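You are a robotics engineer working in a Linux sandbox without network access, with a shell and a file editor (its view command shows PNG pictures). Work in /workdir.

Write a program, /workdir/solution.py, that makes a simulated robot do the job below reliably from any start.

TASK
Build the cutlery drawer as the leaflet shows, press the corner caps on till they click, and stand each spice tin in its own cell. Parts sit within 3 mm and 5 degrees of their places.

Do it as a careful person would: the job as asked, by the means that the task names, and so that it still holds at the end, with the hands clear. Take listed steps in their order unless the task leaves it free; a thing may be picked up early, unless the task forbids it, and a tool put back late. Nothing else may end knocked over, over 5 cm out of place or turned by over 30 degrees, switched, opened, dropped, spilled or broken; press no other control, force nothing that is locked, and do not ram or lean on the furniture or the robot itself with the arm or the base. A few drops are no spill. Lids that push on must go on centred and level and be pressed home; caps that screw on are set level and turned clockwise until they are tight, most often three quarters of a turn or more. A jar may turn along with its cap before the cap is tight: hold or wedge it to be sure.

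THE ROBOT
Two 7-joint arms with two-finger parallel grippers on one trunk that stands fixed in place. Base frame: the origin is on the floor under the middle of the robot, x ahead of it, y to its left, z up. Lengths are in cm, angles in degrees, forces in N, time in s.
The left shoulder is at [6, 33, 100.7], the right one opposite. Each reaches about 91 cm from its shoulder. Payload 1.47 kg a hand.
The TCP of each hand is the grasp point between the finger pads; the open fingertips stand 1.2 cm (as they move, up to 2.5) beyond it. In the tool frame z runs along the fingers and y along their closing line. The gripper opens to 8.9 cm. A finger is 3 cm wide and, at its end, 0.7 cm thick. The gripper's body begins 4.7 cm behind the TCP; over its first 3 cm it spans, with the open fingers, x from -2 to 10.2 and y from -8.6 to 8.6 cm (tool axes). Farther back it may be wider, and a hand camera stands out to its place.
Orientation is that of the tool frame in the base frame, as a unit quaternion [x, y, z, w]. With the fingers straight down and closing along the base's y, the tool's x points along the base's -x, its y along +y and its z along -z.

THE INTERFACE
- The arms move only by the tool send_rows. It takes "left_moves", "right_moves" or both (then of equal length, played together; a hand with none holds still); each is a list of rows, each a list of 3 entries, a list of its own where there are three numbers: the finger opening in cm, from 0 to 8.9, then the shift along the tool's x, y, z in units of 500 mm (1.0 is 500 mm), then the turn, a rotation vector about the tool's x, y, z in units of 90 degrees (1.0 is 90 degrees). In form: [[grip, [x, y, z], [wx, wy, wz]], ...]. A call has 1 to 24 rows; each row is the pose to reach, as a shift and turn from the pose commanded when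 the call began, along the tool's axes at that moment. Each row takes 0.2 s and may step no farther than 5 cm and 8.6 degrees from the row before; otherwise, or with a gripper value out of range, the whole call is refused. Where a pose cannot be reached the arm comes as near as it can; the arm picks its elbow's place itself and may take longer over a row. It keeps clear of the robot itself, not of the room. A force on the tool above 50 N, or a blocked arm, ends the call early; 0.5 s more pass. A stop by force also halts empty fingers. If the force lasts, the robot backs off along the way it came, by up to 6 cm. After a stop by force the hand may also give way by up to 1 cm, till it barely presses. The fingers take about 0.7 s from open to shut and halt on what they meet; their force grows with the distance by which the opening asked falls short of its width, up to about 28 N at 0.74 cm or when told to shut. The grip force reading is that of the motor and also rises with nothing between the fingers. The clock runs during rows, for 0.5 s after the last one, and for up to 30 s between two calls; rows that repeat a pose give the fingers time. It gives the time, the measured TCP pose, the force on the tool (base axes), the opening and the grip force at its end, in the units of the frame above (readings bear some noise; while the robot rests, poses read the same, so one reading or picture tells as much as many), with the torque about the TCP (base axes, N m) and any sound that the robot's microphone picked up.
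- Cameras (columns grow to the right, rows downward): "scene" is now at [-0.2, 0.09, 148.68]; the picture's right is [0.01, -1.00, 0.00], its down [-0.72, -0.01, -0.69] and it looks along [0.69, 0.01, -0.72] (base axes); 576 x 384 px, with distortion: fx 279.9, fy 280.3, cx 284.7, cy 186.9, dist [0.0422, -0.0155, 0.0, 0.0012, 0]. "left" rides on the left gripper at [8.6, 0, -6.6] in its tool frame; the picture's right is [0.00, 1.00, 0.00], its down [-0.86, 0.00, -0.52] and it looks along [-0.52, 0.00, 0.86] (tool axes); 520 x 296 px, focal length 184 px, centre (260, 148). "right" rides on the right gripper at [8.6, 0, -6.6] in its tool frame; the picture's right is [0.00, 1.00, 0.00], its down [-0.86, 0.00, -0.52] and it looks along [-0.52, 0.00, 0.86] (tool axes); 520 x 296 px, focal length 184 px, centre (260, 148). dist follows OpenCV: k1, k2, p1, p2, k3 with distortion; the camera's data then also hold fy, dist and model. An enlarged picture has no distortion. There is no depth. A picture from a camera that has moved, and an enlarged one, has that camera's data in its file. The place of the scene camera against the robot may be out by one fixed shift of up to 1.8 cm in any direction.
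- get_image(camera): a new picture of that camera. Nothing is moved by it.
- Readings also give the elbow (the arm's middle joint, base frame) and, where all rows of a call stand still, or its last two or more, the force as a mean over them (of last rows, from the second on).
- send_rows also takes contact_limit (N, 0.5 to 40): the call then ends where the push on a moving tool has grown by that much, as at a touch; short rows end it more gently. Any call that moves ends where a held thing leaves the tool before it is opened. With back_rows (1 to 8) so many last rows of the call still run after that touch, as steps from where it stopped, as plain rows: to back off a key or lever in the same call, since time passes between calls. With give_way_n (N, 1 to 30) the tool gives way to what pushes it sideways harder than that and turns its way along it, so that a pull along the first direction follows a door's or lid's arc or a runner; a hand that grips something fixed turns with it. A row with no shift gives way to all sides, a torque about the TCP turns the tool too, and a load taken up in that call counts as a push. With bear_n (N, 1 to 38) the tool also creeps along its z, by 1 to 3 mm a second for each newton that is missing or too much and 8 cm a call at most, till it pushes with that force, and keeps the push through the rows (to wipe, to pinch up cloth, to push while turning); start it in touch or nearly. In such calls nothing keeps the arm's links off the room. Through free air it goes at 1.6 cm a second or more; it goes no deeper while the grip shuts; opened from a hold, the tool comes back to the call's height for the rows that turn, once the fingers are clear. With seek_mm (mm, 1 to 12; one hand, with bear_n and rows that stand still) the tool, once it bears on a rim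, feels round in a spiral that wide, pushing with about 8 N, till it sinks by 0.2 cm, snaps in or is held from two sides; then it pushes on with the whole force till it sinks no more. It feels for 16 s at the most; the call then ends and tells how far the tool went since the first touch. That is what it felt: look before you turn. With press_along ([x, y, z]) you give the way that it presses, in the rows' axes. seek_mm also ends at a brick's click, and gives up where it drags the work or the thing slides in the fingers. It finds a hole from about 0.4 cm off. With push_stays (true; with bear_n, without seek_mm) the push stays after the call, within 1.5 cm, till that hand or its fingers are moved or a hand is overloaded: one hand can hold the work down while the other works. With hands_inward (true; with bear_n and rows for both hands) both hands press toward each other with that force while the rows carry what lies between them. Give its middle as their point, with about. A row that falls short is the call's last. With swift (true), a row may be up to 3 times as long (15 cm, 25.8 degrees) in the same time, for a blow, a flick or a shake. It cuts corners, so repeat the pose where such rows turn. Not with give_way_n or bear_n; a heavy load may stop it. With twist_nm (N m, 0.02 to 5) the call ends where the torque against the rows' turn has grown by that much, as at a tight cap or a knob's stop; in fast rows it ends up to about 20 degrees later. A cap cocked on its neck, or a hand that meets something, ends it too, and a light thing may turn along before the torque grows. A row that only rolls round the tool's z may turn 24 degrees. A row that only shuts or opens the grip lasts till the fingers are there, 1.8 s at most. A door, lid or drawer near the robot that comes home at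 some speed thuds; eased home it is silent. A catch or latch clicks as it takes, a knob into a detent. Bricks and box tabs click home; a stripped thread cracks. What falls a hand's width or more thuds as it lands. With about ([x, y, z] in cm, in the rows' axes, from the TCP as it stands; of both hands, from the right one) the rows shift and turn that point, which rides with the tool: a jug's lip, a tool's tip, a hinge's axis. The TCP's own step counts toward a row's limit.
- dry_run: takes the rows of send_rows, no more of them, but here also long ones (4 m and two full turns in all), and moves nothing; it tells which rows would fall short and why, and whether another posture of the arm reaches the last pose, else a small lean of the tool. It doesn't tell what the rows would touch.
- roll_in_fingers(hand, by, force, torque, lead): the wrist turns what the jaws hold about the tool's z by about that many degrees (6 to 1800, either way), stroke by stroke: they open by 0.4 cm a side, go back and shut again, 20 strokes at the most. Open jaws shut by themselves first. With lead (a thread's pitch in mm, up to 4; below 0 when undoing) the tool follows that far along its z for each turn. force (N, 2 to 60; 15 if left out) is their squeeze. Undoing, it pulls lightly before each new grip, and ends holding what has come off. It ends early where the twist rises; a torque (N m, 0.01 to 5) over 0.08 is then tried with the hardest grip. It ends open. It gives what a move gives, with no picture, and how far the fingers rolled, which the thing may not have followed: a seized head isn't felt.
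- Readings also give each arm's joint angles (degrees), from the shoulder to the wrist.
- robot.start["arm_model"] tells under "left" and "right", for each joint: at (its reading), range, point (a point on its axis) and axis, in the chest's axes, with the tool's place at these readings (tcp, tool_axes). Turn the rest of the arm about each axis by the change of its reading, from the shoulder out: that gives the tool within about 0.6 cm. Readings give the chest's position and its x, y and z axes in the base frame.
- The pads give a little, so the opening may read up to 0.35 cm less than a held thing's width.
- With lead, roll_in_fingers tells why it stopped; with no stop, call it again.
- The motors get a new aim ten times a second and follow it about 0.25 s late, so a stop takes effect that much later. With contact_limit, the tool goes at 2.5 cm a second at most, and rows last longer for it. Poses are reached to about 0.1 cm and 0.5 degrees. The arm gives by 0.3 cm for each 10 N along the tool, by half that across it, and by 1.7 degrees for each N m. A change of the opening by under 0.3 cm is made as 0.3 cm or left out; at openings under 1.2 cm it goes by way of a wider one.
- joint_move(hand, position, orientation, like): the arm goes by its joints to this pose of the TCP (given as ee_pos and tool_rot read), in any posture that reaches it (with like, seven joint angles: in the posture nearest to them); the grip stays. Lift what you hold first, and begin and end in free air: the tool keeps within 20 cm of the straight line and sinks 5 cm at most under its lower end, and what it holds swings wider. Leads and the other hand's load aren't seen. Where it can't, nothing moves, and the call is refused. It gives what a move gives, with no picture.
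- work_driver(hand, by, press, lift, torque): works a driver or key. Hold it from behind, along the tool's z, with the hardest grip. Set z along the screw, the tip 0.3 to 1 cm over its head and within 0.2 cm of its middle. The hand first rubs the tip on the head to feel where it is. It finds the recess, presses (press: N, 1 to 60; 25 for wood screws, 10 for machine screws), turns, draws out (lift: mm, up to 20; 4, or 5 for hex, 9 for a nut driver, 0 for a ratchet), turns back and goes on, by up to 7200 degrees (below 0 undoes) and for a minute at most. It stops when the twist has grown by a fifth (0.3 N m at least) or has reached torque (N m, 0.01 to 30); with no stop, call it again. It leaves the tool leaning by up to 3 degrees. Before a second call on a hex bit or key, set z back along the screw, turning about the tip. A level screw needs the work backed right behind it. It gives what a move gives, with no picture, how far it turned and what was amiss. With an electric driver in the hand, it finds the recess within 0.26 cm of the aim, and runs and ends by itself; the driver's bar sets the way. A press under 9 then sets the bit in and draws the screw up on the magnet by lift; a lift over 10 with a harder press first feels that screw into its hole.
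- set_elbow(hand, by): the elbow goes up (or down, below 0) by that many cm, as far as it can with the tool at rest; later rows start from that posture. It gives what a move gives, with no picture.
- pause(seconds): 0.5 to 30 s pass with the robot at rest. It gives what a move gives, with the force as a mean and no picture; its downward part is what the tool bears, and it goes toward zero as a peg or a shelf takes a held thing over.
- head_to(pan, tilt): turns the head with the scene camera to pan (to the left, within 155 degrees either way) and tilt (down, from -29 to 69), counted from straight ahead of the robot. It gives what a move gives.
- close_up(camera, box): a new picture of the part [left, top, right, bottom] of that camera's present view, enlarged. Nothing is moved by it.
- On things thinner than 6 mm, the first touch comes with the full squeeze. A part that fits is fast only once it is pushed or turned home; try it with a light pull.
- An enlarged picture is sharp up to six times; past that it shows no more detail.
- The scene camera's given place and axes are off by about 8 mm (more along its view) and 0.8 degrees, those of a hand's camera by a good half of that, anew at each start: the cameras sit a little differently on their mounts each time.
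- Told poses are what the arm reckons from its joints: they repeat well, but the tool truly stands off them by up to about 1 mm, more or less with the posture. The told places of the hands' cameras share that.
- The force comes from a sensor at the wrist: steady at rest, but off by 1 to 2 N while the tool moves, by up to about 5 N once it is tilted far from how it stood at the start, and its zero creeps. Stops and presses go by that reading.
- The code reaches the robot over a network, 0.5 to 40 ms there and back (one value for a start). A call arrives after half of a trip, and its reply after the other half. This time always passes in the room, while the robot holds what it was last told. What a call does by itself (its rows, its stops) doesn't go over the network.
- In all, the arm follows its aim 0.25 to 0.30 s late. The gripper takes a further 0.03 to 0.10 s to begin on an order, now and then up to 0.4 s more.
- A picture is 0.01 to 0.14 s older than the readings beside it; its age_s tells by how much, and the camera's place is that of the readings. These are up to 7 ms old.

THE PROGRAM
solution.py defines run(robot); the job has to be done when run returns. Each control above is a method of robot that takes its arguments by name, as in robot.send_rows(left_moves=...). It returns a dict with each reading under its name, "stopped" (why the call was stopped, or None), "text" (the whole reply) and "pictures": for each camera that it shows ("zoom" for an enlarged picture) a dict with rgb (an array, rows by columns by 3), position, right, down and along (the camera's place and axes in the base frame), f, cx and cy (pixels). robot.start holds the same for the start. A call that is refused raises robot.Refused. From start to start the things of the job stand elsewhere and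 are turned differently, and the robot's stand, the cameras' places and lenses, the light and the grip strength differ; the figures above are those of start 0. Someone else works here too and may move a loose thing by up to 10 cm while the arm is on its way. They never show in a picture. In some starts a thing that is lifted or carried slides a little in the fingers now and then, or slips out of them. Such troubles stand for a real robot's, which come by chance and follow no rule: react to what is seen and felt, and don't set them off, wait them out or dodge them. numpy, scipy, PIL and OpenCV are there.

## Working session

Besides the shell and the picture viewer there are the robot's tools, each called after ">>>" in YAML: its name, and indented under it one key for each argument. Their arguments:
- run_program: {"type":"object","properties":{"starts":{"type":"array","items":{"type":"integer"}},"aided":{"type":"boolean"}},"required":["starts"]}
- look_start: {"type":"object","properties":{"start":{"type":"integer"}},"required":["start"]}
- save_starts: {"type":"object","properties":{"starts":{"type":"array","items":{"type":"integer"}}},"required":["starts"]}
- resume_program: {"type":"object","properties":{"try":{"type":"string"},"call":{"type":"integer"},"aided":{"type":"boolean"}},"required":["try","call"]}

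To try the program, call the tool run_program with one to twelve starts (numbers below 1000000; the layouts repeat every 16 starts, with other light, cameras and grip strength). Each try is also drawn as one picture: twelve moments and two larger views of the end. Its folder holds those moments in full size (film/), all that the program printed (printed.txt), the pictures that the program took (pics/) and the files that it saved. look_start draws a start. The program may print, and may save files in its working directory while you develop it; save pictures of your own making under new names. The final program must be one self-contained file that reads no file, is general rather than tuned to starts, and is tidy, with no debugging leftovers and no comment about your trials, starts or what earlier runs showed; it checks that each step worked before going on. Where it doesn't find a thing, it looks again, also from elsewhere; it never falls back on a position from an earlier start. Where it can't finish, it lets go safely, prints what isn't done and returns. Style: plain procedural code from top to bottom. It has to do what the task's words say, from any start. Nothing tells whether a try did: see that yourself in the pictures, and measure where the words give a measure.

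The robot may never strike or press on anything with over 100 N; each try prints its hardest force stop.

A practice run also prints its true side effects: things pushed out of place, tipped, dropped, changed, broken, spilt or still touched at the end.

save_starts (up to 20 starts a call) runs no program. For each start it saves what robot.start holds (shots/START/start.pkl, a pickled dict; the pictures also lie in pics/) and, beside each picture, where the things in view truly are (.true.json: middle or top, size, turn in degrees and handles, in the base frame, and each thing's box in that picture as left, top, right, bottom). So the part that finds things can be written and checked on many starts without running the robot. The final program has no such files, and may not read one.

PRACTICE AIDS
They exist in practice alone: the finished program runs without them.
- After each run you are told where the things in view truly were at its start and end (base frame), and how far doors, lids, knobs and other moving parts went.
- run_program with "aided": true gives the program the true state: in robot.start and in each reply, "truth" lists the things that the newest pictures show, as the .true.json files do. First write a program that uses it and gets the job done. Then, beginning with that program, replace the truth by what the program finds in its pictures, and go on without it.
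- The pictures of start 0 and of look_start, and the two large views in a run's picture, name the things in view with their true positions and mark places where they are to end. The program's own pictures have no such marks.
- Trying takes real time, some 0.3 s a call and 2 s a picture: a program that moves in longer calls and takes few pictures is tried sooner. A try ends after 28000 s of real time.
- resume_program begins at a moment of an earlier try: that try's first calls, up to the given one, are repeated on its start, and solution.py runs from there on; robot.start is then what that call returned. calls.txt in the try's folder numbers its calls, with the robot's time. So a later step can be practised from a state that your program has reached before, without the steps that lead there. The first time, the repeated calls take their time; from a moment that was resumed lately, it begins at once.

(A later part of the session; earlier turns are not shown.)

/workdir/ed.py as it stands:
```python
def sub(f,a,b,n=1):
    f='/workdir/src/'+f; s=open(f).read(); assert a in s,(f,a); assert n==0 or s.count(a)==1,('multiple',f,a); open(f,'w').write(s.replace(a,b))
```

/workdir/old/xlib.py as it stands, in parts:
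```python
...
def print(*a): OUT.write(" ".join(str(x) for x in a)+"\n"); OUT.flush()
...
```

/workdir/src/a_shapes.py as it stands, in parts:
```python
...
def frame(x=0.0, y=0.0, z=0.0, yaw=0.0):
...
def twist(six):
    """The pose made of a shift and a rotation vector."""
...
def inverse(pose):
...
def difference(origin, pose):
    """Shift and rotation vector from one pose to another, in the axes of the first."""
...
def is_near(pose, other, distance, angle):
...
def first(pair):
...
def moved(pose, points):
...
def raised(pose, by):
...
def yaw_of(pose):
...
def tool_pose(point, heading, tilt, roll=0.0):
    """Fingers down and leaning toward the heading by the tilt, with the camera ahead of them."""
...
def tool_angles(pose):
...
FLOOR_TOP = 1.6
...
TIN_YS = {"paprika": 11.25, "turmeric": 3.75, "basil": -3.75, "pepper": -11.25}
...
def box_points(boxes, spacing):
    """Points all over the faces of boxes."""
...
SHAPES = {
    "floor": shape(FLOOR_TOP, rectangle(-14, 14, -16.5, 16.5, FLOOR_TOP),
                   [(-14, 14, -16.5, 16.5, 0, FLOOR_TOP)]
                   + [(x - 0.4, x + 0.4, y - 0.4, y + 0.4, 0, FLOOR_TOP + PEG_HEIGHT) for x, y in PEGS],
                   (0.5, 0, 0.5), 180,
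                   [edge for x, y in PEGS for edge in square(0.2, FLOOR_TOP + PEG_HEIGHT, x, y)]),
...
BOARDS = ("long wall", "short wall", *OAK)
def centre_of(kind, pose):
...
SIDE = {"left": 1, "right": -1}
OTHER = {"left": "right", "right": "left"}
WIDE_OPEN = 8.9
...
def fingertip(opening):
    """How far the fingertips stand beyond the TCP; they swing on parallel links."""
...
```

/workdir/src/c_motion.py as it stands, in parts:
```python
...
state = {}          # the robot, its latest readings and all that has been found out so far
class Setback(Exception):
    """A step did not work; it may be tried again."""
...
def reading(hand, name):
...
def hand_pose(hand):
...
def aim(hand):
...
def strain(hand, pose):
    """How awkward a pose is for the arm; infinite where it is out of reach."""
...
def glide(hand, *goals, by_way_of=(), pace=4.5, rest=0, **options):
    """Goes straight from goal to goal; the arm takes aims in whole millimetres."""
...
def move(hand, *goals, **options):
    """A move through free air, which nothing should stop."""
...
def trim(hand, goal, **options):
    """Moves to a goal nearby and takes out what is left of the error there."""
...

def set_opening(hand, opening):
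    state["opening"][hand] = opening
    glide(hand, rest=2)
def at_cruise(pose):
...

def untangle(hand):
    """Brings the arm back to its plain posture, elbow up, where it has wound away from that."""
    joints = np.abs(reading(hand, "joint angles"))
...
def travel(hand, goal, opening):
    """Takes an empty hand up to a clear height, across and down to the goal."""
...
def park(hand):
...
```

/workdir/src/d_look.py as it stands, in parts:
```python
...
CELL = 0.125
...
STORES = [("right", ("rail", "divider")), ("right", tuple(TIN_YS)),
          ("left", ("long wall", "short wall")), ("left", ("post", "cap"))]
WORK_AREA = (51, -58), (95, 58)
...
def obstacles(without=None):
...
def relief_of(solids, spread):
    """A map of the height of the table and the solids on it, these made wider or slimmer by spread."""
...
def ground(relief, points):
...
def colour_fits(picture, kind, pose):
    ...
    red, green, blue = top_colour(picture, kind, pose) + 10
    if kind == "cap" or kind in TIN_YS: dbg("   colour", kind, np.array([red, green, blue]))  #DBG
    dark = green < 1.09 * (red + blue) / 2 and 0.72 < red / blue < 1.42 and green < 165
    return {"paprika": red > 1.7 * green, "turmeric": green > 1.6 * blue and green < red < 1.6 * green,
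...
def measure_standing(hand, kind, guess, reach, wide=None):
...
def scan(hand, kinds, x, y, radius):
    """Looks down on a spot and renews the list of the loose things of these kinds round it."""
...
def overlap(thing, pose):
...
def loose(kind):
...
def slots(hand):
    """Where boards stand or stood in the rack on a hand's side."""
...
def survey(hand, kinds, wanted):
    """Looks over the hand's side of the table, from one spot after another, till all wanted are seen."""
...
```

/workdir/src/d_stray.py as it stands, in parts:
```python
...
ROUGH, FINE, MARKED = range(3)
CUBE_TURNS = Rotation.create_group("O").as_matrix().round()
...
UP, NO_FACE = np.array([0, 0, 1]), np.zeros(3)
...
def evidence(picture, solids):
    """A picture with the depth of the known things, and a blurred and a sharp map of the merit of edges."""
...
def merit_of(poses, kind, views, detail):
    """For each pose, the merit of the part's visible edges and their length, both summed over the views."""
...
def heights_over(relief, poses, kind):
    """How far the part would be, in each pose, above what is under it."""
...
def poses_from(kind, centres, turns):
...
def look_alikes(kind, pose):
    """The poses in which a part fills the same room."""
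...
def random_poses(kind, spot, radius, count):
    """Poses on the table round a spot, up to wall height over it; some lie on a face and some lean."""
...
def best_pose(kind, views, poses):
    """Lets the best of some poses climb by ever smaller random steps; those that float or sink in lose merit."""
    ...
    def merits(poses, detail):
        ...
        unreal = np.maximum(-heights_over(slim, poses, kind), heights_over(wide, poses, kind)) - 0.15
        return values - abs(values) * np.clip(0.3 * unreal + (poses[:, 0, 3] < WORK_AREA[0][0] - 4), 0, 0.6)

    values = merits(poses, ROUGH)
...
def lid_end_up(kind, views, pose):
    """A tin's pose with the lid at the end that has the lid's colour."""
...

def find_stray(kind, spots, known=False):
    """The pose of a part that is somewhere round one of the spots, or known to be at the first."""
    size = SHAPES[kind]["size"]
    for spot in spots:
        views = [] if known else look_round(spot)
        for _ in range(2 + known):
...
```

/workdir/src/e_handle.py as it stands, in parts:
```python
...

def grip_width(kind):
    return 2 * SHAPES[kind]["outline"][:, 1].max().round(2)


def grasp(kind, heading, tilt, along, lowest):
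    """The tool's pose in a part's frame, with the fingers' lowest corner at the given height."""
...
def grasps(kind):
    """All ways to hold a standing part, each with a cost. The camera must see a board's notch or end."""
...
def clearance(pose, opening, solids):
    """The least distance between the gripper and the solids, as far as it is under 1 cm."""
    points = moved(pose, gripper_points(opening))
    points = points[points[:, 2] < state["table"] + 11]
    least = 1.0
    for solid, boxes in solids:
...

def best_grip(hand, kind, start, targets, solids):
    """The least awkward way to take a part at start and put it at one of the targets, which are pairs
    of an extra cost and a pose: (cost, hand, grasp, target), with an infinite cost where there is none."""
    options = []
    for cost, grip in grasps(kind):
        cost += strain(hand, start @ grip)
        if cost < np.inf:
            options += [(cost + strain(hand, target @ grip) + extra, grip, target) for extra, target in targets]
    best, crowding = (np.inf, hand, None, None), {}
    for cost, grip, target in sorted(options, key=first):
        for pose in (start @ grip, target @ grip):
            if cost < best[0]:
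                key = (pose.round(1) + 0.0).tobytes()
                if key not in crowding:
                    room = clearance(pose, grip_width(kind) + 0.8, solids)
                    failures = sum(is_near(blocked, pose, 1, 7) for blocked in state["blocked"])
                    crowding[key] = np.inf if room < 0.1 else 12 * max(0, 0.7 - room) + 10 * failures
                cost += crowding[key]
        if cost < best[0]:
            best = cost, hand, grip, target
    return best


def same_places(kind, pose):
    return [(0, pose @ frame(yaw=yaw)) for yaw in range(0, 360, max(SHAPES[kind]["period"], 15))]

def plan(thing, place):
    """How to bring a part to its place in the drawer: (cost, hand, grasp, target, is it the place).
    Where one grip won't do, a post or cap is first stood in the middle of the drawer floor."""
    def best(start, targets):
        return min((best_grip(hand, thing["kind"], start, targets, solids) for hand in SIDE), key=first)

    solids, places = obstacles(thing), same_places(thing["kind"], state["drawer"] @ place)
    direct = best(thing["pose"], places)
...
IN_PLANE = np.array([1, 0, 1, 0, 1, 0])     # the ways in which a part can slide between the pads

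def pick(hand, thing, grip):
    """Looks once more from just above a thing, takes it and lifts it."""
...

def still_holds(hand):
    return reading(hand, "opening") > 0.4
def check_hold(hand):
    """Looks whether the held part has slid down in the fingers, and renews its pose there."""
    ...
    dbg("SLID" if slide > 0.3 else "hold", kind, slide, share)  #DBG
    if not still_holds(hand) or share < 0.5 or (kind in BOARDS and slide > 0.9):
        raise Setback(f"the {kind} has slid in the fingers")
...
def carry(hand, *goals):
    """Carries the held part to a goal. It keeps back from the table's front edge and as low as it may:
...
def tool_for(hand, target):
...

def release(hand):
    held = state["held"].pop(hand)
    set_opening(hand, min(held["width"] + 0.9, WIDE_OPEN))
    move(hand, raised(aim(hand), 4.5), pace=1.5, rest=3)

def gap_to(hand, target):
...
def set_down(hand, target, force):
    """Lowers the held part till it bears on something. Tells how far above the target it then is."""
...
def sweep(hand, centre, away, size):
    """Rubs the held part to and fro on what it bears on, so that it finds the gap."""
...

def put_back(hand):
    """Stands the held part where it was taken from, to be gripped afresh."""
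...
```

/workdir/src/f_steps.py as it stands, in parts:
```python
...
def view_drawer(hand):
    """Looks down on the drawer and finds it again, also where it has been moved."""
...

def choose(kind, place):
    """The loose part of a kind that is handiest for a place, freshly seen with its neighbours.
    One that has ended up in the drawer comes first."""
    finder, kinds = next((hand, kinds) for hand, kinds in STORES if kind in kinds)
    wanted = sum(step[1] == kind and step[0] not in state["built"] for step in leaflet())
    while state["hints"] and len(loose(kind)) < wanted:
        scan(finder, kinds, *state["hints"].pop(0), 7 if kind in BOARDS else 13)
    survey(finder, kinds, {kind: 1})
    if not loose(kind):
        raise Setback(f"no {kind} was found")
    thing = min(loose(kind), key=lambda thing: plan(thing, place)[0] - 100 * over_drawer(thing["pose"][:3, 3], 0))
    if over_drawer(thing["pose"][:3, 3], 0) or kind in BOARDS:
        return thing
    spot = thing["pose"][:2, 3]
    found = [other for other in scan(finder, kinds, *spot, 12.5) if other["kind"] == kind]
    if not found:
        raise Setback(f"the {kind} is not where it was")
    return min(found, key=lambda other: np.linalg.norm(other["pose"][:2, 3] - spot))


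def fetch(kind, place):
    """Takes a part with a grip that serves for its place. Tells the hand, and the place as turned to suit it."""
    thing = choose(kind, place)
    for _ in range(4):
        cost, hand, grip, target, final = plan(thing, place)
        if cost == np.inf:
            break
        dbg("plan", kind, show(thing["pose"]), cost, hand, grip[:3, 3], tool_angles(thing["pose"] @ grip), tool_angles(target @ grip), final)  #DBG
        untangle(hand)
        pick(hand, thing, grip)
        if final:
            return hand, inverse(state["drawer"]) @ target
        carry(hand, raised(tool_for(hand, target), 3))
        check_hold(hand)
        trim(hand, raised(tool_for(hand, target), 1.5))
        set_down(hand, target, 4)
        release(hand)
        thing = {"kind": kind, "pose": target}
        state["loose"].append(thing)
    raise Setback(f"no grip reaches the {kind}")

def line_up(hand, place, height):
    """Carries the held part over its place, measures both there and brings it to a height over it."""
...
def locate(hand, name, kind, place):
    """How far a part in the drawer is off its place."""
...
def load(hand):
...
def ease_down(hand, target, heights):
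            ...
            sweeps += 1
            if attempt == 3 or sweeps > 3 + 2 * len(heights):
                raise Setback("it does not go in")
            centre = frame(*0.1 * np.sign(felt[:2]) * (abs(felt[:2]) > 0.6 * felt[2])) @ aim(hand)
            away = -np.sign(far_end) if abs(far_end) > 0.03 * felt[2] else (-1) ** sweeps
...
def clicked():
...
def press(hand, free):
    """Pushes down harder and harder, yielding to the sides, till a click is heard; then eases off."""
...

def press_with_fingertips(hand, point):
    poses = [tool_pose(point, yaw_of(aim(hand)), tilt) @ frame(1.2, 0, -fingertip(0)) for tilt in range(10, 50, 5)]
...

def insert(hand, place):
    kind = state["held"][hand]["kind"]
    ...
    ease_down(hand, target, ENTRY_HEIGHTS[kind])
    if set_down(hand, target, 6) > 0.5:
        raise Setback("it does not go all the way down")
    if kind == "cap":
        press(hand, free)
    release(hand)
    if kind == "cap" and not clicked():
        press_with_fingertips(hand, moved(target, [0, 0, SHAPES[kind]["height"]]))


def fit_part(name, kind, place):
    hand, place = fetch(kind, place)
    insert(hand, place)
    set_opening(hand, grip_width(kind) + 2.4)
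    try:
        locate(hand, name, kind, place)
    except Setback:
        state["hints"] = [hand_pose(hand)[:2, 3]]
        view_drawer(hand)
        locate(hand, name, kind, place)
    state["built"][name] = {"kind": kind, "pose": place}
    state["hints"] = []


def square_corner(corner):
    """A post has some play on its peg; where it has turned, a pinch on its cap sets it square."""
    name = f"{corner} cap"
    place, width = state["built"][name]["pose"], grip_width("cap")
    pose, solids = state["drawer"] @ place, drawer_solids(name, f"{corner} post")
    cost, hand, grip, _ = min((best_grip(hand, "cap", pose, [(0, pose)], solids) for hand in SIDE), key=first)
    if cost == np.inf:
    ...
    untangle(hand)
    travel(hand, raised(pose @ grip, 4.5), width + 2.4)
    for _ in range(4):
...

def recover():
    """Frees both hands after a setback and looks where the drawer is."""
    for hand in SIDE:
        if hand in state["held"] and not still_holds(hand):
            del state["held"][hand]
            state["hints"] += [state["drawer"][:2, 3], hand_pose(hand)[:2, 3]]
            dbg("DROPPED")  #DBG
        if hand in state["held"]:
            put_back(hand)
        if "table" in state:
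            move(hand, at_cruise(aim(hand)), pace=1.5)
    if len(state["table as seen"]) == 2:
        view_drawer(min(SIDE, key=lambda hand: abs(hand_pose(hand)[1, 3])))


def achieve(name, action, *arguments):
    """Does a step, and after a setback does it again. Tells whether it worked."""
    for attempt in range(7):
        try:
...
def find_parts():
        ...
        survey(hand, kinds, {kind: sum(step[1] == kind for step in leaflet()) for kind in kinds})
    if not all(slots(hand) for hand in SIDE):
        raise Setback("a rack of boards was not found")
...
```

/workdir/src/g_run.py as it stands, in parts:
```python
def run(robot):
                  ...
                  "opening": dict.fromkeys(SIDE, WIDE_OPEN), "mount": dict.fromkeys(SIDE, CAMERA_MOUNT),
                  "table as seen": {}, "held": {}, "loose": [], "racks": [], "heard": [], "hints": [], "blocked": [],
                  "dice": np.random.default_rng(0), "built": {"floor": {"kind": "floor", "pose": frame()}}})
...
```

```bash
cd /workdir && python3 - <<'E'
from ed import sub
def cut(f,a,b,new):
    s=open('src/'+f).read(); i=s.index(a); j=s.index(b,i) if b else len(s); open('src/'+f,'w').write(s[:i]+new+s[j:])
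F='e_handle.py'
sub(F,'''def grip_width(kind):
    return 2 * SHAPES[kind]["outline"][:, 1].max().round(2)
''','''def grip_width(kind, grip=frame()):
    return SHAPES[kind]["size"][abs(grip[:3, 1]).argmax()].round(2)
''')
sub(F,'''    points = points[points[:, 2] < state["table"] + 11]
''','''    points = points[points[:, 2] < max(solid[2, 3] + boxes[:, 5].max() for solid, boxes in solids) + 1]
''')
sub(F,'def best_grip(hand, kind, start, targets, solids):','def best_grip(kind, start, targets, solids, grips):')
cut(F,'    options = []\n    for cost, grip in grasps(kind):','def same_places','''    options = []
    for hand in SIDE:
        for cost, grip in grips:
            cost += strain(hand, start @ grip)
            if cost < np.inf:
                options += [(cost + strain(hand, end @ grip) + extra, hand, grip, end) for extra, end in targets]
    best, crowding = (np.inf, None, None, None), {}
    for cost, hand, grip, target in sorted(options, key=first):
        for pose in (start @ grip, target @ grip):
            if cost < best[0]:
                key = (pose.round(1) + 0.0).tobytes()
                if key not in crowding:
                    room = clearance(pose, grip_width(kind, grip) + 0.8, solids)
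                    failures = sum(is_near(blocked, pose, 1, 7) for blocked in state["blocked"])
                    crowding[key] = np.inf if room < 0.1 or failures > 1 else 12 * max(0, 0.7 - room) + 10 * failures
                cost += crowding[key]
        if cost < best[0]:
            best = cost, hand, grip, target
    return best


''')
cut(F,'    def best(start, targets):','    solids, places =','''    def best(start, targets):
        return best_grip(thing["kind"], start, targets, solids, grasps(thing["kind"]))

''')
cut(F,'def pick(hand','def still_holds','''def take_on(thing):
    """Makes a thing the part at hand: should it go astray, it is looked for from where it was last."""
    state["loose"] = [other for other in state["loose"] if other is not thing]
    state["last seen"] = centre_of(thing["kind"], thing["pose"])


def shut_on(hand, kind, pose, grip):
    """Moves the open fingers round a part and shuts them."""
    goal, width = pose @ grip, grip_width(kind, grip)
    state["blocked"].append(goal)
    trim(hand, goal, contact_limit=6)
    set_opening(hand, 0)
    if abs(reading(hand, "opening") - width + 0.1) > 0.4:
        set_opening(hand, width + 1.2)
        raise Setback(f"the fingers did not get hold of the {kind}")
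    state["blocked"].pop()
    grip = grip @ twist(difference(goal, hand_pose(hand)) * IN_PLANE)
    state["held"][hand] = {"kind": kind, "pose": inverse(grip), "width": width}
    dbg("picked", kind, reading(hand, "opening"), reading(hand, "gripper_force"))  #DBG


def pick(hand, thing, grip):
    """Looks once more from just above a standing thing, takes it and lifts it."""
    kind, width = thing["kind"], grip_width(thing["kind"])
    hover = 4.5 if kind in BOARDS or kind == "post" else 3.5
    travel(hand, raised(thing["pose"] @ grip, hover), width + (1.0 if kind in BOARDS else 2.0))
    seen, share = measure_standing(hand, kind, thing["pose"], 0.4)
    if share < 0.65:
        state["blocked"].append(thing["pose"] @ grip)
        raise Setback(f"the {kind} is not where it was")
    pose = frame(*seen[:3, 3], yaw_of(seen))
    if kind in BOARDS:
        pose[:2, 3] += ((seen - pose) @ grip)[:2, 3]
    else:
        set_opening(hand, width + 0.8)
    move(hand, raised(pose @ grip, hover))
    shut_on(hand, kind, pose, grip)
    state["held"][hand]["origin"] = pose
    move(hand, raised(aim(hand), 2), pace=1.0)


''')
sub(F,'''    if not still_holds(hand) or share < 0.5 or (kind in BOARDS and slide > 0.9):''','''    if not still_holds(hand) or (kind in BOARDS and (share < 0.5 or slide > 0.9)):''')
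sub(F,'''    held = state["held"].pop(hand)
    set_opening(hand, min(held["width"] + 0.9, WIDE_OPEN))
''','''    set_opening(hand, part_with(hand)["width"] + 0.9)
''')
sub(F,'''def release(hand):''','''def part_with(hand):
    held = state["held"].pop(hand)
    state["last seen"] = centre_of(held["kind"], hand_pose(hand) @ held["pose"])
    return held


def release(hand):''')
cut(F,'def put_back',None,'''def put_down(hand, target):
    """Carries the held part to a free spot or slot and stands it there."""
    state["blocked"].append(tool_for(hand, target))
    carry(hand, raised(tool_for(hand, target), 6))
    trim(hand, raised(tool_for(hand, target), 4.5))
    if set_down(hand, target, 6) > 0.8 and state["held"][hand]["kind"] in BOARDS:
        sweep(hand, raised(aim(hand), -0.2), 0, 0.35)
        set_down(hand, target, 10)
    release(hand)
    state["blocked"].pop()
''')
sub('c_motion.py','''def set_opening(hand, opening):
    state["opening"][hand] = opening''','''def set_opening(hand, opening):
    state["opening"][hand] = min(opening, WIDE_OPEN)''')

F='f_steps.py'
cut(F,'def choose(','def line_up','''def choose(kind, place):
    """The loose part of a kind that is handiest for a place, freshly seen with its neighbours; None if there is none."""
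    finder, kinds = next((hand, kinds) for hand, kinds in STORES if kind in kinds)
    state["last seen"] = np.array([70, 40 * SIDE[finder], state["table"]])
    survey(finder, kinds, {kind: 1})
    thing = min(loose(kind), key=lambda thing: plan(thing, place)[0], default=None)
    if thing is None or kind in BOARDS:
        return thing
    spot = state["last seen"] = thing["pose"][:3, 3]
    found = [other for other in scan(finder, kinds, *spot[:2], 12.5) if other["kind"] == kind]
    return min(found, key=lambda other: np.linalg.norm(other["pose"][:3, 3] - spot), default=None)


def fetch(kind, place):
    """Takes a part with a grip that serves for its place; where need be it is first searched for, stood up or
    passed on. Tells the hand, or None where the part has fallen into its place, and the place as turned to suit."""
    thing = choose(kind, place) if state["last seen"] is None else None
    for moves in range(8):
        if thing is None:
            thing = {"kind": kind, "pose": settled(kind, find_stray(kind, known=moves > 0))}
        take_on(thing)
        for _, turned in same_places(kind, place):
            if is_near(state["drawer"] @ turned, thing["pose"], 0.32, 9):
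                return None, turned
        cost, hand, grip, target, final = plan(thing, place) if stands(thing) else (np.inf, *[None] * 4)
        if cost == np.inf:
            rearrange(kind, thing["pose"])
            thing = None
            continue
        dbg("plan", kind, show(thing["pose"]), cost, hand, grip[:3, 3], tool_angles(thing["pose"] @ grip), tool_angles(target @ grip), final)  #DBG
        pick(hand, thing, grip)
        if final:
            return hand, inverse(state["drawer"]) @ target
        put_down(hand, target)
        thing = {"kind": kind, "pose": target}
    raise Setback(f"no grip serves for the {kind}")


''')
sub(F,'sweeps > 3 + 2 * len(heights)','sweeps > 6 + 2 * len(heights)')
sub(F,'> 0.6 * felt[2])) @ aim(hand)','> 0.3 * felt[2] + 0.05)) @ aim(hand)')
cut(F,'def press_with_fingertips','def insert','''def press_cap(pose):
    hand, free = touch(moved(pose, [0, 0, SHAPES["cap"]["height"]]), obstacles())
    state["heard"] = []
    press(hand, free)
    move(hand, raised(aim(hand), 3), rest=3)
    return hand


''')
cut(F,'    if set_down(hand, target, 6) > 0.5:','def square_corner','''    if set_down(hand, target, 6) > 0.5:
        check_hold(hand)
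        if gap_to(hand, target) > 0.5:
            raise Setback("it does not go all the way down")
    if kind == "cap":
        press(hand, free)
    release(hand)


def fit_part(name, kind, place):
    hand, place = fetch(kind, place)
    if hand:
        insert(hand, place)
    if kind == "cap" and not (hand and clicked()):
        hand = press_cap(state["drawer"] @ place)
    if hand:
        set_opening(hand, grip_width(kind) + 2.4)
        try:
            locate(hand, name, kind, place)
        except Setback:
            view_drawer(hand)
            locate(hand, name, kind, place)
    state["built"][name] = {"kind": kind, "pose": place}
    state["last seen"], state["blocked"] = None, []


''')
sub(F,'''min((best_grip(hand, "cap", pose, [(0, pose)], solids) for hand in SIDE), key=first)''','''best_grip("cap", pose, [(0, pose)], solids, grasps("cap"))''')
sub(F,'''    untangle(hand)
    travel(hand, raised(pose @ grip, 4.5), width + 2.4)''','''    travel(hand, raised(pose @ grip, 4.5), width + 2.4)''')
cut(F,'def recover','    if len(state["table as seen"]) == 2:','''def recover():
    """Frees both hands after a setback and looks where the drawer is. A held part goes back to
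    where it was taken from; failing that, it is lowered where it is."""
    for hand in SIDE:
        if hand in state["held"] and not still_holds(hand):
            part_with(hand)
            dbg("DROPPED", state["last seen"])  #DBG
        if "origin" in state["held"].get(hand, {}):
            origin = state["held"][hand].pop("origin")
            glide(hand, at_cruise(aim(hand)), pace=1.5)
            untangle(hand)
            put_down(hand, origin)
        if hand in state["held"]:
            glide(hand, raised(aim(hand), state["table"] - aim(hand)[2, 3]), pace=0.5, contact_limit=5)
            release(hand)
        if "table" in state:
            glide(hand, at_cruise(aim(hand)), pace=1.5)
''')
sub(F,'for attempt in range(7):','for attempt in range(10):')
sub(F,'''    if not all(slots(hand) for hand in SIDE):''','''    state["racks"] = [thing["pose"] for thing in state["loose"] if thing["kind"] in BOARDS]
    if not all(slots(hand) for hand in SIDE):''')
sub('g_run.py','"hints": []','"last seen": None')
F='d_stray.py'
sub(F,'''def find_stray(kind, spots, known=False):
    """The pose of a part that is somewhere round one of the spots, or known to be at the first."""
    size = SHAPES[kind]["size"]
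    for spot in spots:
''','''def find_stray(kind, known):
    """The pose of a part that is known to be where it was last, or else is somewhere round there or farther off."""
    size, last = SHAPES[kind]["size"], state["last seen"]
    spots = [np.array([x, y, state["table"]]) for x in (60, 78) for y in (-42, -21, 0, 21, 42)]
    for spot in [last] + sorted(spots, key=lambda spot: np.linalg.norm(spot - last)):
''')
E
cat > src/f_rescue.py <<'E'


# ---------------------------------------------------------------- standing up a part that has fallen

RESTS = [twist([0, 0, 0, *turn, 0]) for turn in ((0, 0), (90, 0), (-90, 0), (0, 90), (0, -90), (180, 0))]
HAND_OVER = np.array([61, 0, 22])       # where two hands turn a board over, with its height above the table


def settled(kind, pose):
    """A found pose, set level and on its ground where it very nearly is so."""
    if kind in TIN_YS:
        pose = pose @ frame(yaw=np.degrees(np.arctan2(pose[2, 1], pose[2, 0])))
    if SHAPES[kind]["period"] == 180 and pose[0, 0] < 0:
        pose = pose @ frame(yaw=180)
    turn = Rotation.align_vectors(UP, pose[:3, :3] @ pose[2, :3].round())[0].as_matrix() @ pose[:3, :3]
    level = poses_from(kind, centre_of(kind, pose), turn[None])
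    level = raised(level[0], -heights_over(relief_of(obstacles(), -0.4), level, kind)[0])
    return level if abs(moved(level - pose, SHAPES[kind]["skin"])).max() < 0.38 else pose


def stands(thing):
    """Whether a part stands upright; a board has to stand in a rack."""
    if thing["kind"] in BOARDS:
        return any(np.all(abs(difference(slot, thing["pose"])) < [5, 0.5, 0.3, 8, 1, 3]) for slot in state["racks"])
    return thing["pose"][2, 2] > 0.998


@lru_cache
def all_grasps(kind):
    """For each way to turn the tool to a part: its grasps and their costs, which are low where
    the pads cover much of the part near its middle."""
    form, groups = SHAPES[kind], []
    middle, surface = form["size"] * UP / 2, box_points(form["boxes"], 0.3)
    for turn in [cube @ twist([0, 0, 0, 0, tilt, 0])[:3, :3] for cube in CUBE_TURNS for tilt in range(0, 90, 15)]:
        axis, costs, grips = abs(turn[:, 1]).argmax(), [], []
        if form["size"][axis] > WIDE_OPEN - 0.8:
            continue
        face = ((surface[surface[:, axis] > surface[:, axis].max() - 0.01] - middle) @ turn)[:, ::2]
        for aside in (0, 0.6, -0.6, 1.2, -1.2, 2, -2, 3, -3, 4.5, -4.5, 6, -6):
            strip = face[abs(face[:, 0] - aside) < 1.4]
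            for depth in (0.55, 1, 1.5, 2, 2.6, 3.2)[2 * (kind in TIN_YS):] * (len(strip) > 7):
                tip = strip[:, 1].min() + depth
                patch = strip[strip[:, 1] < tip]
                costs.append(90 / len(patch) + np.linalg.norm(patch.mean(axis=0)) + abs(patch[:, 0].mean() - aside))
                point = middle + turn @ [aside, 0, tip - fingertip(form["size"][axis])]
                grips.append(np.vstack([np.c_[turn, point], [0, 0, 0, 1]]))
        groups.append((np.array(costs), np.array(grips)))
    return groups


def resting(kind, rest):
    """A part's pose when it lies on a face, over the origin."""
    x, y, _ = centre_of(kind, rest)
    return frame(-x, -y, -moved(rest, SHAPES[kind]["skin"])[:, 2].min()) @ rest


def free_grasps(kind, pose, end, solids):
    """For each way to turn the tool, the best grasp that has room at a pose and, at the end, stays above z = 0."""
    round_fingers, round_body = relief_of(solids, 0.125), relief_of([*solids, (pose, SHAPES[kind]["boxes"])], 0.5)
    found = []
    for costs, grips in all_grasps(kind):
        downward = -(pose @ grips[0])[2, 2], -(end @ grips[0])[2, 2]
        if min(downward) < 0.4:
            continue
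        width = grip_width(kind, grips[0])
        gripper = np.vstack([gripper_points(width + 0.8), gripper_points(width)[gripper_points(width)[:, 2] > 1]])
        turned, shifts = gripper @ grips[0, :3, :3].T, grips[:, None, :3, 3]
        points = moved(pose, turned + shifts)
        below = np.where(gripper[:, 2] > -4.6, ground(round_fingers, points), ground(round_body, points))
        room = np.minimum(points[..., 2] - below, moved(end, turned + shifts)[..., 2]).min(axis=1)
        costs = costs + 100 * (room < 0.2)
        if costs.min() < 13:
            found.append((costs.min() + 10 * (2 - sum(downward)), grips[costs.argmin()]))
    return found


def free_spots(kind, near):
    """Spots on the drawer floor and on the table beside it, those with the most room round them first."""
    relief, spots = relief_of(obstacles(), 0), []
    inside = [state["drawer"] @ frame(x, y, FLOOR_TOP) for x in (-4, 1) for y in (-6, 0, 6)]
    outside = [frame(x, y * side, state["table"]) for x in (59, 64, 69, 74) for y in (41, 45, 49) for side in (1, -1)]
    for poses in (inside, outside):
        rooms = CELL * cv2.distanceTransform(np.uint8(relief < poses[0][2, 3] + 0.2), cv2.DIST_L2, 5)
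        spots += [(np.linalg.norm(pose[:3, 3] - near) / 6 - min(room, 10), pose) for pose in poses
                  for room in [ground(rooms, pose[:3, 3])] if room > SHAPES[kind]["size"].max() / 2 + 2]
    return [pose for _, pose in sorted(spots, key=first)[:14]]


def free_slots(kind):
    return [place for slot in state["racks"] if not any(overlap(thing, slot) for thing in state["loose"])
            for place in same_places(kind, frame(*slot[:3, 3]))]


def landings(kind, pose, rest, solids):
    """Lists of targets at which a part rests so, with the costs of what then remains to stand it up."""
    def turned(spot, rest):
        return [spot @ frame(yaw=yaw) @ resting(kind, rest) for yaw in range(0, 360, 30)]

    upright, following = rest[2, 2] > 0.5, RESTS[int(rest[2, 2] < -0.5)]
    if kind not in BOARDS:
        onward = free_grasps(kind, raised(resting(kind, rest), state["table"]), resting(kind, following), [])
        for spot in free_spots(kind, pose[:3, 3]):
            ends = [(20 * (rest[2, 2] < -0.5), end) for end in turned(spot, following)]
            yield [(0 if upright else best_grip(kind, target, ends, solids, onward)[0], target)
                   for target in turned(spot, rest)]
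    elif abs(rest[2, 0]) < 0.5:
        turns = np.array([(frame(yaw=yaw) @ rest)[:3, :3] for yaw in (90, -90)])
        yield free_slots(kind) * int(upright) + [(25, air) for air in poses_from(kind, hand_over()[:3, 3], turns)]


def hand_over():
    return raised(frame(*HAND_OVER), state["table"])


def plan_move(kind, pose, solids):
    """How to move a part one step nearer to standing free: (cost, hand, grasp, target)."""
    best, half = (np.inf, None, None, None), SHAPES[kind]["size"][0] / 2 + 1.5
    helpers = [(hand_over() @ frame(yaw=yaw), np.array([(half, half + 9, -9, 9, 3, 11)])) for yaw in (90, -90)]
    for rest in RESTS:
        aloft = kind in BOARDS and rest is not RESTS[0]
        grips = free_grasps(kind, pose, raised(resting(kind, rest), 20 * aloft), solids)
        for targets in landings(kind, pose, rest, solids) if grips else ():
            best = min(best, best_grip(kind, pose, targets, solids + helpers * aloft, grips), key=first)
            if best[0] < (22 if rest is RESTS[0] else 45):
                return best
    return best


def turn_over(hand, pose):
    """The other hand takes the held board by its end and rolls it upright. Then this hand takes it
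    anew from above and stands it in a rack."""
    helper, kind = OTHER[hand], state["held"][hand]["kind"]
    level = tool_pose(centre_of(kind, pose), 0, 0, 90 * SIDE[hand])
    level = level @ frame(z=3.3 - SHAPES[kind]["size"][0] / 2 - fingertip(grip_width(kind)))
    lean = round(np.degrees(np.arctan2(pose[:3, 2] @ np.cross(UP, level[:3, 2]), pose[2, 2])))
    start = 0 if abs(lean) == 90 else -np.copysign(90, lean or -level[2, 1])
    rolls = [frame(yaw=start + lean * share) for share in np.linspace(0, 1, 26)]
    state["opening"][helper] = 3.5
    move(helper, level @ frame(z=-8))
    move(helper, by_way_of=[level @ frame(z=-8, yaw=yaw) for yaw in np.linspace(0, start, 13)], rest=3)
    shut_on(helper, kind, pose, inverse(pose) @ level @ rolls[0])
    release(hand)
    move(hand, raised(aim(hand), 4))
    move(helper, by_way_of=[aim(helper) @ inverse(rolls[0]) @ roll for roll in rolls], rest=3)
    pose = level @ frame(yaw=lean) @ inverse(level) @ pose
    grips = [grasp(kind, heading, 0, 0, 2.9) for heading in (0, 180)]
    _, grip, slot = min(((strain(hand, slot @ grip) + min(strain(hand, pose @ grip), 50), grip, slot)
                         for grip in grips for _, slot in free_slots(kind)), key=first)
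    state["opening"][hand] = 3.0
    move(hand, raised(pose @ grip, 5), rest=3)
    shut_on(hand, kind, pose, grip)
    part_with(helper)
    set_opening(helper, 3.5)
    move(helper, aim(helper) @ frame(z=-8), pace=2)
    park(helper)
    put_down(hand, slot)


def touch(point, solids):
    """Sets closed fingertips on a point from above. Tells the hand, and its load before the touch."""
    options = []
    for heading, tilt in [(heading, tilt) for heading in range(-90, 91, 30) for tilt in range(10, 61, 10)]:
        pose = tool_pose(point, heading, tilt) @ frame(1.2, 0, -fingertip(0))
        cramped = max(0, 0.7 - clearance(raised(pose, 0.5), 0, solids))
        options += [(strain(hand, pose) + tilt / 4 + 40 * cramped, hand, pose) for hand in SIDE]
    cost, hand, pose = min(options, key=first)
    if cost == np.inf:
        raise Setback("it is out of reach")
    travel(hand, raised(pose, 4), 0)
    trim(hand, raised(pose, 1.2), contact_limit=6)
    free = load(hand)
    glide(hand, raised(aim(hand), -2.5), pace=0.2, contact_limit=4)
    return hand, free


def draw_out(kind, pose):
    """Bears on a part with the fingertips and draws it toward where it has the most room."""
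    skin, centre = moved(pose, SHAPES[kind]["skin"]), centre_of(kind, pose)
    crowd, inward = relief_of(obstacles(), 1.5), state["drawer"][:3, 3] - centre

    def cramped(shift):
        depth = sum(np.clip(ground(crowd, skin + share * shift) - skin[:, 2], 0, 3).mean() for share in (0.4, 1))
        return depth - 0.03 * shift @ inward / np.linalg.norm(inward) + 0.1 * state["dice"].random()

    shift = min((moved(frame(yaw=yaw), [3, 0, 0]) for yaw in range(0, 360, 30)), key=cramped)
    middle = skin[np.linalg.norm((skin - centre)[:, :2], axis=1) < 1]
    hand, _ = touch([*centre[:2], middle[:, 2].max()], obstacles())
    dbg("draw_out", hand, shift)  #DBG
    glide(hand, raised(aim(hand), -0.3), frame(*shift[:2], -0.3) @ aim(hand), pace=0.4, contact_limit=18)
    move(hand, raised(aim(hand), 4), pace=1.5)


def rearrange(kind, pose):
    """One step toward having a part stand free. Where no square grip has room, one that turns the part or
    brushes its neighbours is tried; failing that, the part is drawn into the open."""
    for skew, brush in [(0, 0)] + [(20, 0), (-20, 0)] * (kind not in BOARDS) + [(0, 0.25)]:
        assumed = poses_from(kind, centre_of(kind, pose), (frame(yaw=skew) @ pose)[None, :3, :3])[0]
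        solids = [(solid, boxes + brush * np.array([1, -1, 1, -1, 0, 0])) for solid, boxes in obstacles()]
        cost, hand, grip, target = plan_move(kind, assumed, solids)
        if cost < np.inf:
            break
    else:
        return draw_out(kind, pose)
    goal = assumed @ grip
    dbg("MOVE", kind, skew, brush, cost, hand, "w", grip_width(kind, grip), goal[:3, 3], tool_angles(goal), "->", target[:3, 3], "up", target[2, :3], tool_angles(target @ grip))  #DBG
    openings = np.minimum(grip_width(kind, grip) + np.array([2, 1.4, 0.8]), WIDE_OPEN)
    opening = max(openings, key=lambda opening: min(clearance(goal, opening, obstacles()), 0.2) - opening / 100 * (brush > 0))
    way = UP - goal[:3, 1] * goal[2, 1]
    travel(hand, frame(*6 * way / np.linalg.norm(way)) @ goal, opening)
    shut_on(hand, kind, assumed, grip)
    move(hand, raised(aim(hand), 3), pace=1.0)
    if target[2, 3] < state["table"] + 10:
        return put_down(hand, target)
    carry(hand, tool_for(hand, target))
    trim(hand, tool_for(hand, target))
    return turn_over(hand, target)
E
cat > t7.py <<'E'
from st import *
import time
fs=sorted(glob.glob('runs/023_start*/drop*.pkl'))
def dbg(*a): pass
for i in list(map(int,sys.argv[1:])):
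    kind,hand,spot,pics,truth,st,am=pickle.load(open(fs[i],'rb')); state.update(st); state['dice']=np.random.default_rng(0)
    state['reading']={'arm_model':am,'chest position':[0,0,100.7]}
    t=time.time(); solids=obstacles()
    views=[evidence(dict(p,rgb=p['rgb'].astype(np.float32)),solids) for p in pics[::2]]
    pose=best_pose(kind,views,random_poses(kind,np.array(spot),22,250000))
    if kind in TIN_YS: pose=lid_end_up(kind,views,pose)
    m,l=merit_of(pose[None],kind,views,FINE); size=SHAPES[kind]['size'].sum()
    alt=np.sort(merit_of(look_alikes(kind,pose),kind,views,MARKED)[0])[::-1]/size
    p2=settled(kind,pose); t1=time.time()-t
    print(i,kind,centre_of(kind,p2),p2[2,:3],'yaw %.0f'%yaw_of(p2),'m %.2f share %.2f'%(m[0]/size,m[0]/l[0]),alt[[0,1,-1]],'snap' if p2 is not pose else '','%.0fs'%t1,end=' ')
    if stands({'kind':kind,'pose':p2}): print('STANDS',flush=True); continue
    t=time.time(); cost,h,g,T=plan_move(kind,p2,solids)
    print('\n    ->','%.1f'%cost,h,*([] if h is None else [grip_width(kind,g),g[:3,3],tool_angles(p2@g).round(),T[:3,3],T[2,:3].round(),tool_angles(T@g).round()]),'%.0fs'%(time.time()-t),flush=True)
E
export OMP_NUM_THREADS=1 OPENBLAS_NUM_THREADS=1; (python3 t7.py 0 4 5 7 8 9 10 11 12 13 14 15 > o1.txt 2>&1 & python3 t7.py 19 24 25 26 27 29 30 31 32 33 > o2.txt 2>&1; wait); cat o1.txt o2.txt
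```

```text
0 post [70.08 -5.1  78.7 ] [-0.  0.  1.] yaw -126 m 0.90 share 0.21 [2.83 2.35 0.9 ] snap 6s STANDS
4 divider [66.04 -3.81 83.48] [ 0.2  -0.    0.98] yaw 5 m 1.97 share 0.33 [1.98 1.92 1.87]  5s 
    -> 2.5 right 0.8 [0.   0.   5.28] [  5. -12.  -0.] [ 69.41 -26.18  74.41] [0. 0. 1.] [ 0. -0.  0.] 0s
5 divider [ 69.84 -30.19  79.41] [-0.  0.  1.] yaw 0 m 0.90 share 0.15 [0.82 0.82 0.81] snap 4s 
    -> 5.0 right 0.8 [0.   0.   6.98] [0. 0. 0.] [ 69.41 -26.18  74.41] [0. 0. 1.] [ 0. -0.  0.] 0s
7 post [83.63 34.01 75.5 ] [ 0.15  0.99 -0.04] yaw -89 m 1.21 share 0.25 [ 2.19  1.95 -0.31]  3s 
    -> inf None 2s
8 post [66.26 -5.98 76.89] [0. 1. 0.] yaw 12 m 1.78 share 0.31 [2.47 2.38 1.99] snap 4s 
    -> 13.6 right 2.57 [0.   2.06 4.67] [102. -45.  -0.] [65.83 -0.87 75.61] [ 0. -0.  1.] [-81.  45.  -0.] 0s
9 long wall [67.11  0.97 78.61] [-0.  0.  1.] yaw -81 m 1.65 share 0.31 [1.72 1.72 1.55] snap 5s 
    -> 3.4 left 0.8 [-0.07  0.    5.59] [-81. -15.   0.] [69.54 20.21 74.4 ] [0. 0. 1.] [  0. -15.   0.] 0s
10 long wall [69.32 20.33 77.48] [-0.  0.  1.] yaw 0 m 1.73 share 0.29 [1.88 1.88 1.61] snap 5s STANDS
11 short wall [63.64  7.63 76.1 ] [ 0. -1. -0.] yaw 7 m 3.50 share 0.47 [3.63 3.35 3.34] snap 5s 
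    -> inf None 1s
12 short wall [71.08 29.01 79.17] [-0.   -0.28 -0.96] yaw 0 m 1.12 share 0.28 [1.12 1.11 1.08]  5s 
    -> inf None 0s
13 short wall [65.79 18.26 76.49] [ 0.02  0.99 -0.12] yaw 9 m 2.56 share 0.37 [2.73 2.46 2.39]  5s 
    -> inf None 0s
14 rail [ 66.35 -19.42  80.01] [-0.    0.82 -0.57] yaw 8 m 0.63 share 0.11 [0.41 0.41 0.36]  6s 
    -> inf None 1s
15 cap [63.73 -1.21 76.36] [0. 0. 1.] yaw 7 m 2.89 share 0.55 [2.89 2.89 2.01] snap 3s STANDS
19 rail [64.1  -4.22 79.25] [-0.2  -0.98 -0.06] yaw 70 m 2.21 share 0.33 [2.88 2.88 1.63] snap 6s 
    -> 29.7 left 6.0 [ 0.   -1.48  3.  ] [-109.  -12.    3.] [64.   -0.   95.95] [ 0. -1.  0.] [-90.  -0.  -0.] 0s
24 rail [64.06 -5.44 79.48] [-0.2  -0.97 -0.13] yaw 68 m 2.35 share 0.34 [3.04 3.04 1.77] snap 5s 
    -> 29.4 left 6.0 [ 0.   -1.48  3.  ] [-111.  -12.    7.] [64.   -0.   95.96] [ 0. -1.  0.] [-90.  -0.  -0.] 0s
25 divider [ 70.13 -17.6   77.15] [0.01 0.33 0.94] yaw -174 m 1.11 share 0.27 [1.15 1.14 1.12]  5s 
    -> inf None 1s
26 divider [ 70.66 -21.39  76.99] [-0.01 -0.99  0.13] yaw 7 m 2.09 share 0.35 [2.38 2.01 1.88]  5s 
    -> inf None 0s
   colour paprika [205.16  61.84  45.99]
   colour paprika [226.52 104.    84.22]
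   colour paprika [181.34  79.19  66.51]
   colour paprika [197.72  74.13  60.59]
   colour paprika [205.16  61.84  45.99]
   colour paprika [226.52 104.    84.22]
   colour paprika [181.34  79.19  66.51]
   colour paprika [197.72  74.13  60.59]
   colour paprika [156.7  139.91 126.22]
   colour paprika [172.22 146.63 124.07]
   colour paprika [126.16 111.07  88.99]
   colour paprika [198.01  78.18  61.97]
   colour paprika [156.7  139.91 126.22]
   colour paprika [172.22 146.63 124.07]
   colour paprika [126.16 111.07  88.99]
   colour paprika [198.01  78.18  61.97]
   colour paprika [156.7  139.91 126.22]
   colour paprika [172.22 146.63 124.07]
   colour paprika [126.16 111.07  88.99]
   colour paprika [198.01  78.18  61.97]
   colour paprika [156.7  139.91 126.22]
   colour paprika [172.22 146.63 124.07]
   colour paprika [126.16 111.07  88.99]
   colour paprika [198.01  78.18  61.97]
   colour paprika [205.16  61.84  45.99]
   colour paprika [226.52 104.    84.22]
   colour paprika [181.34  79.19  66.51]
   colour paprika [197.72  74.13  60.59]
   colour paprika [205.16  61.84  45.99]
   colour paprika [226.52 104.    84.22]
   colour paprika [181.34  79.19  66.51]
   colour paprika [197.72  74.13  60.59]
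27 paprika [72.59 -5.82 85.67] [-0. -0.  1.] yaw -68 m 1.90 share 0.41 [1.9 1.9 1.9] snap 6s STANDS
   colour basil [143.88 140.44 129.75]
   colour basil [111.84 106.99  91.04]
   colour basil [78.   86.63 68.51]
   colour basil [ 90.03 145.16  87.05]
   colour basil [143.88 140.44 129.75]
   colour basil [111.84 106.99  91.04]
   colour basil [78.   86.63 68.51]
   colour basil [ 90.03 145.16  87.05]
   colour basil [ 73.03 137.14  75.19]
   colour basil [ 86.84 146.9   86.3 ]
   colour basil [ 95.07 145.77  91.79]
   colour basil [ 82.  143.3  82. ]
   colour basil [ 73.03 137.14  75.19]
   colour basil [ 86.84 146.9   86.3 ]
   colour basil [ 95.07 145.77  91.79]
   colour basil [ 82.  143.3  82. ]
   colour basil [ 73.03 137.14  75.19]
   colour basil [ 86.84 146.9   86.3 ]
   colour basil [ 95.07 145.77  91.79]
   colour basil [ 82.  143.3  82. ]
   colour basil [ 73.03 137.14  75.19]
   colour basil [ 86.84 146.9   86.3 ]
   colour basil [ 95.07 145.77  91.79]
   colour basil [ 82.  143.3  82. ]
   colour basil [143.88 140.44 129.75]
   colour basil [111.84 106.99  91.04]
   colour basil [78.   86.63 68.51]
   colour basil [ 90.03 145.16  87.05]
   colour basil [143.88 140.44 129.75]
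   colour basil [111.84 106.99  91.04]
   colour basil [78.   86.63 68.51]
   colour basil [ 90.03 145.16  87.05]
29 basil [ 86.59 -27.95  78.04] [0. 0. 1.] yaw -54 m 1.90 share 0.35 [1.9 1.9 1.9] snap 6s STANDS
30 post [53.72 -0.06 76.75] [ 0. -1. -0.] yaw 115 m 1.54 share 0.25 [2.61 2.47 1.84] snap 4s 
    -> 12.1 left 2.57 [ 0.   -2.06  4.67] [ 25. -45.   0.] [60.01  4.18 75.47] [ 0. -0.  1.] [-111.   45.    0.] 1s
31 post [75.68 37.59 77.  ] [-0.  0.  1.] yaw 10 m 1.14 share 0.23 [3.37 2.67 0.94] snap 3s STANDS
32 post [67.63 13.46 76.75] [ 0.  1. -0.] yaw 158 m 1.57 share 0.25 [2.75 2.59 1.69] snap 4s 
    -> 18.4 left 2.57 [0.   1.77 3.46] [68.  0.  0.] [64.47  8.02 76.75] [-0.  1.  0.] [-81.  -0.  -0.] 1s
33 long wall [70.03 16.79 76.84] [-0.01  0.27  0.96] yaw 5 m 1.97 share 0.31 [2.06 2.06 1.97] snap 5s 
    -> 3.6 left 0.8 [-0.07  0.    5.59] [  3. -14.  16.] [69.53 20.12 74.42] [0. 0. 1.] [  0. -15.   0.] 0s
```

```bash
cd /workdir && python3 - <<'E'
from ed import sub
sub('d_look.py','''    if kind == "cap" or kind in TIN_YS: dbg("   colour", kind, np.array([red, green, blue]))  #DBG
''','')
sub('d_stray.py','''        return values - abs(values) * np.clip(0.3 * unreal + (poses[:, 0, 3] < WORK_AREA[0][0] - 4), 0, 0.6)
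''','''        unreal = np.clip(0.3 * unreal + (poses[:, 0, 3] < WORK_AREA[0][0] - 4), 0, 0.6)
        return values + abs(values) * (0.015 * (poses[:, 2, 2] + poses[:, 0, 0] * (kind in BOARDS)) - unreal)
''')
E
cat > t8.py <<'E'
from st import *
fs=sorted(glob.glob('runs/023_start*/drop*.pkl'))
for i,c,up,yaw in ((11,[63.64,7.63,76.1],-90,7),(13,[65.7,18.3,76.6],97,9),(26,[70.7,-21.3,76.8],-90,7),(25,[69.3,-17.7,76.9],-19,6),(14,[69.6,-19.4,76.4],42,3)):
    kind,hand,spot,pics,truth,st,am=pickle.load(open(fs[i],'rb')); state.update(st); state['reading']={'arm_model':am,'chest position':[0,0,100.7]}
    pose=settled(kind,poses_from(kind,np.array(c),(frame(yaw=yaw)@twist([0,0,0,up,0,0]))[None,:3,:3])[0]); solids=obstacles()
    print(i,kind,show(state['drawer']),state['table'],[ (t['centre'],t['yaw'],t['tilt'],t['foot_top_z']) for t in truth[0] if np.linalg.norm(np.array(t['centre'])-c)<2])
    for k,rest in enumerate(RESTS):
        g=free_grasps(kind,pose,raised(resting(kind,rest),20*(k>0)),solids)
        if g: print('  ',k,[(round(float(c),1),round(float(clearance(pose@x,grip_width(kind,x)+.8,solids)),2)) for c,x in g])
E
python3 t8.py
```

```text
11 short wall (64.84 -1.03 74.10 y8.6) 73.98197796811006 [([63.7, 7.5, 76.0], 7.0, 90, [75.6, 76.4])]
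   2 [(11.2, 0.39), (11.2, 0.39), (3.1, 0.43), (11.2, 0.39), (3.1, 0.43), (11.2, 0.39)]
13 short wall (64.85 -1.20 73.99 y8.2) 74.1042052281853 [([65.7, 18.3, 76.6], 9.0, 97, [75.6, 77.5])]
   1 [(8.5, 0.47), (3.2, 0.32), (8.5, 0.47), (3.2, 0.55), (8.5, 0.47)]
26 divider (64.85 -1.04 73.98 y8.6) 73.98219570497378 [([70.7, -21.3, 76.6], 7.0, 90, [76.2, 77.0])]
25 divider (64.85 -1.04 73.98 y8.6) 73.98219570497378 [([69.3, -17.7, 76.9], 6.0, 19, [74.0, 79.9])]
14 rail (64.85 -1.20 73.99 y8.2) 74.1042052281853 [([69.6, -19.4, 76.4], 8.0, 42, [73.9, 78.9])]
   0 [(20.6, 0.3)]
   4 [(20.6, 0.3)]
```

```bash
cd /workdir && cat >> t8.py <<'E'
    r=plan_move(kind,pose,solids); print('  plan',r[0],r[1])
    if i==11:
        rest=RESTS[2]; g=free_grasps(kind,pose,raised(resting(kind,rest),20),solids)
        for T in landings(kind,pose,rest,solids):
            for e,t in T:
                for c,x in g[2:5:2]: print(show(t),[ (round(strain(h,pose@x),1),round(strain(h,t@x),1)) for h in SIDE], (t@x)[:3,3],clearance(t@x,6.8,solids))
E
python3 t8.py | head -12
```

```text
11 short wall (64.84 -1.03 74.10 y8.6) 73.98197796811006 [([63.7, 7.5, 76.0], 7.0, 90, [75.6, 76.4])]
   2 [(11.2, 0.39), (11.2, 0.39), (3.1, 0.43), (11.2, 0.39), (3.1, 0.43), (11.2, 0.39)]
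  plan inf None
(64.00 -0.00 95.98 y90.0) [(0.0, np.float64(6.9)), (np.float64(4.4), np.float64(1.7))] [61.   -0.   97.92] 1.0
(64.00 -0.00 95.98 y90.0) [(inf, np.float64(1.7)), (inf, np.float64(6.9))] [61.   -0.   97.92] 1.0
(58.00 -0.00 95.98 y-90.0) [(0.0, np.float64(1.7)), (np.float64(4.4), np.float64(6.9))] [61.   -0.   97.92] 1.0
(58.00 -0.00 95.98 y-90.0) [(inf, np.float64(6.9)), (inf, np.float64(1.7))] [61.   -0.   97.92] 1.0
13 short wall (64.85 -1.20 73.99 y8.2) 74.1042052281853 [([65.7, 18.3, 76.6], 9.0, 97, [75.6, 77.5])]
   1 [(8.5, 0.47), (3.2, 0.32), (8.5, 0.47), (3.2, 0.55), (8.5, 0.47)]
  plan inf None
26 divider (64.85 -1.04 73.98 y8.6) 73.98219570497378 [([70.7, -21.3, 76.6], 7.0, 90, [76.2, 77.0])]
  plan inf None
```

```bash
cd /workdir && cat >> t8.py <<'E'
        half=13.2; helpers = [(hand_over() @ frame(yaw=yaw), np.array([(half, half + 9, -9, 9, 3, 11)])) for yaw in (90, -90)]
        print(clearance(T[0][1]@g[2][1],6.8,solids+helpers), best_grip(kind,pose,T,solids,g)[0], len(state['blocked']), gripper_points(6.8).max(0), grip_width(kind,g[2][1])); break
E
python3 t8.py | tail -1; grep -n "def best_grip" -A22 src/e_handle.py | tail -14
```

```text
1.0 32.97161160301835 0 [10.3  7.7  1.9] 6.0
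52-    best, crowding = (np.inf, None, None, None), {}
53-    for cost, hand, grip, target in sorted(options, key=first):
54-        for pose in (start @ grip, target @ grip):
55-            if cost < best[0]:
56-                key = (pose.round(1) + 0.0).tobytes()
57-                if key not in crowding:
58-                    room = clearance(pose, grip_width(kind, grip) + 0.8, solids)
59-                    failures = sum(is_near(blocked, pose, 1, 7) for blocked in state["blocked"])
60-                    crowding[key] = np.inf if room < 0.1 or failures > 1 else 12 * max(0, 0.7 - room) + 10 * failures
61-                cost += crowding[key]
62-        if cost < best[0]:
63-            best = cost, hand, grip, target
64-    return best
65-
```

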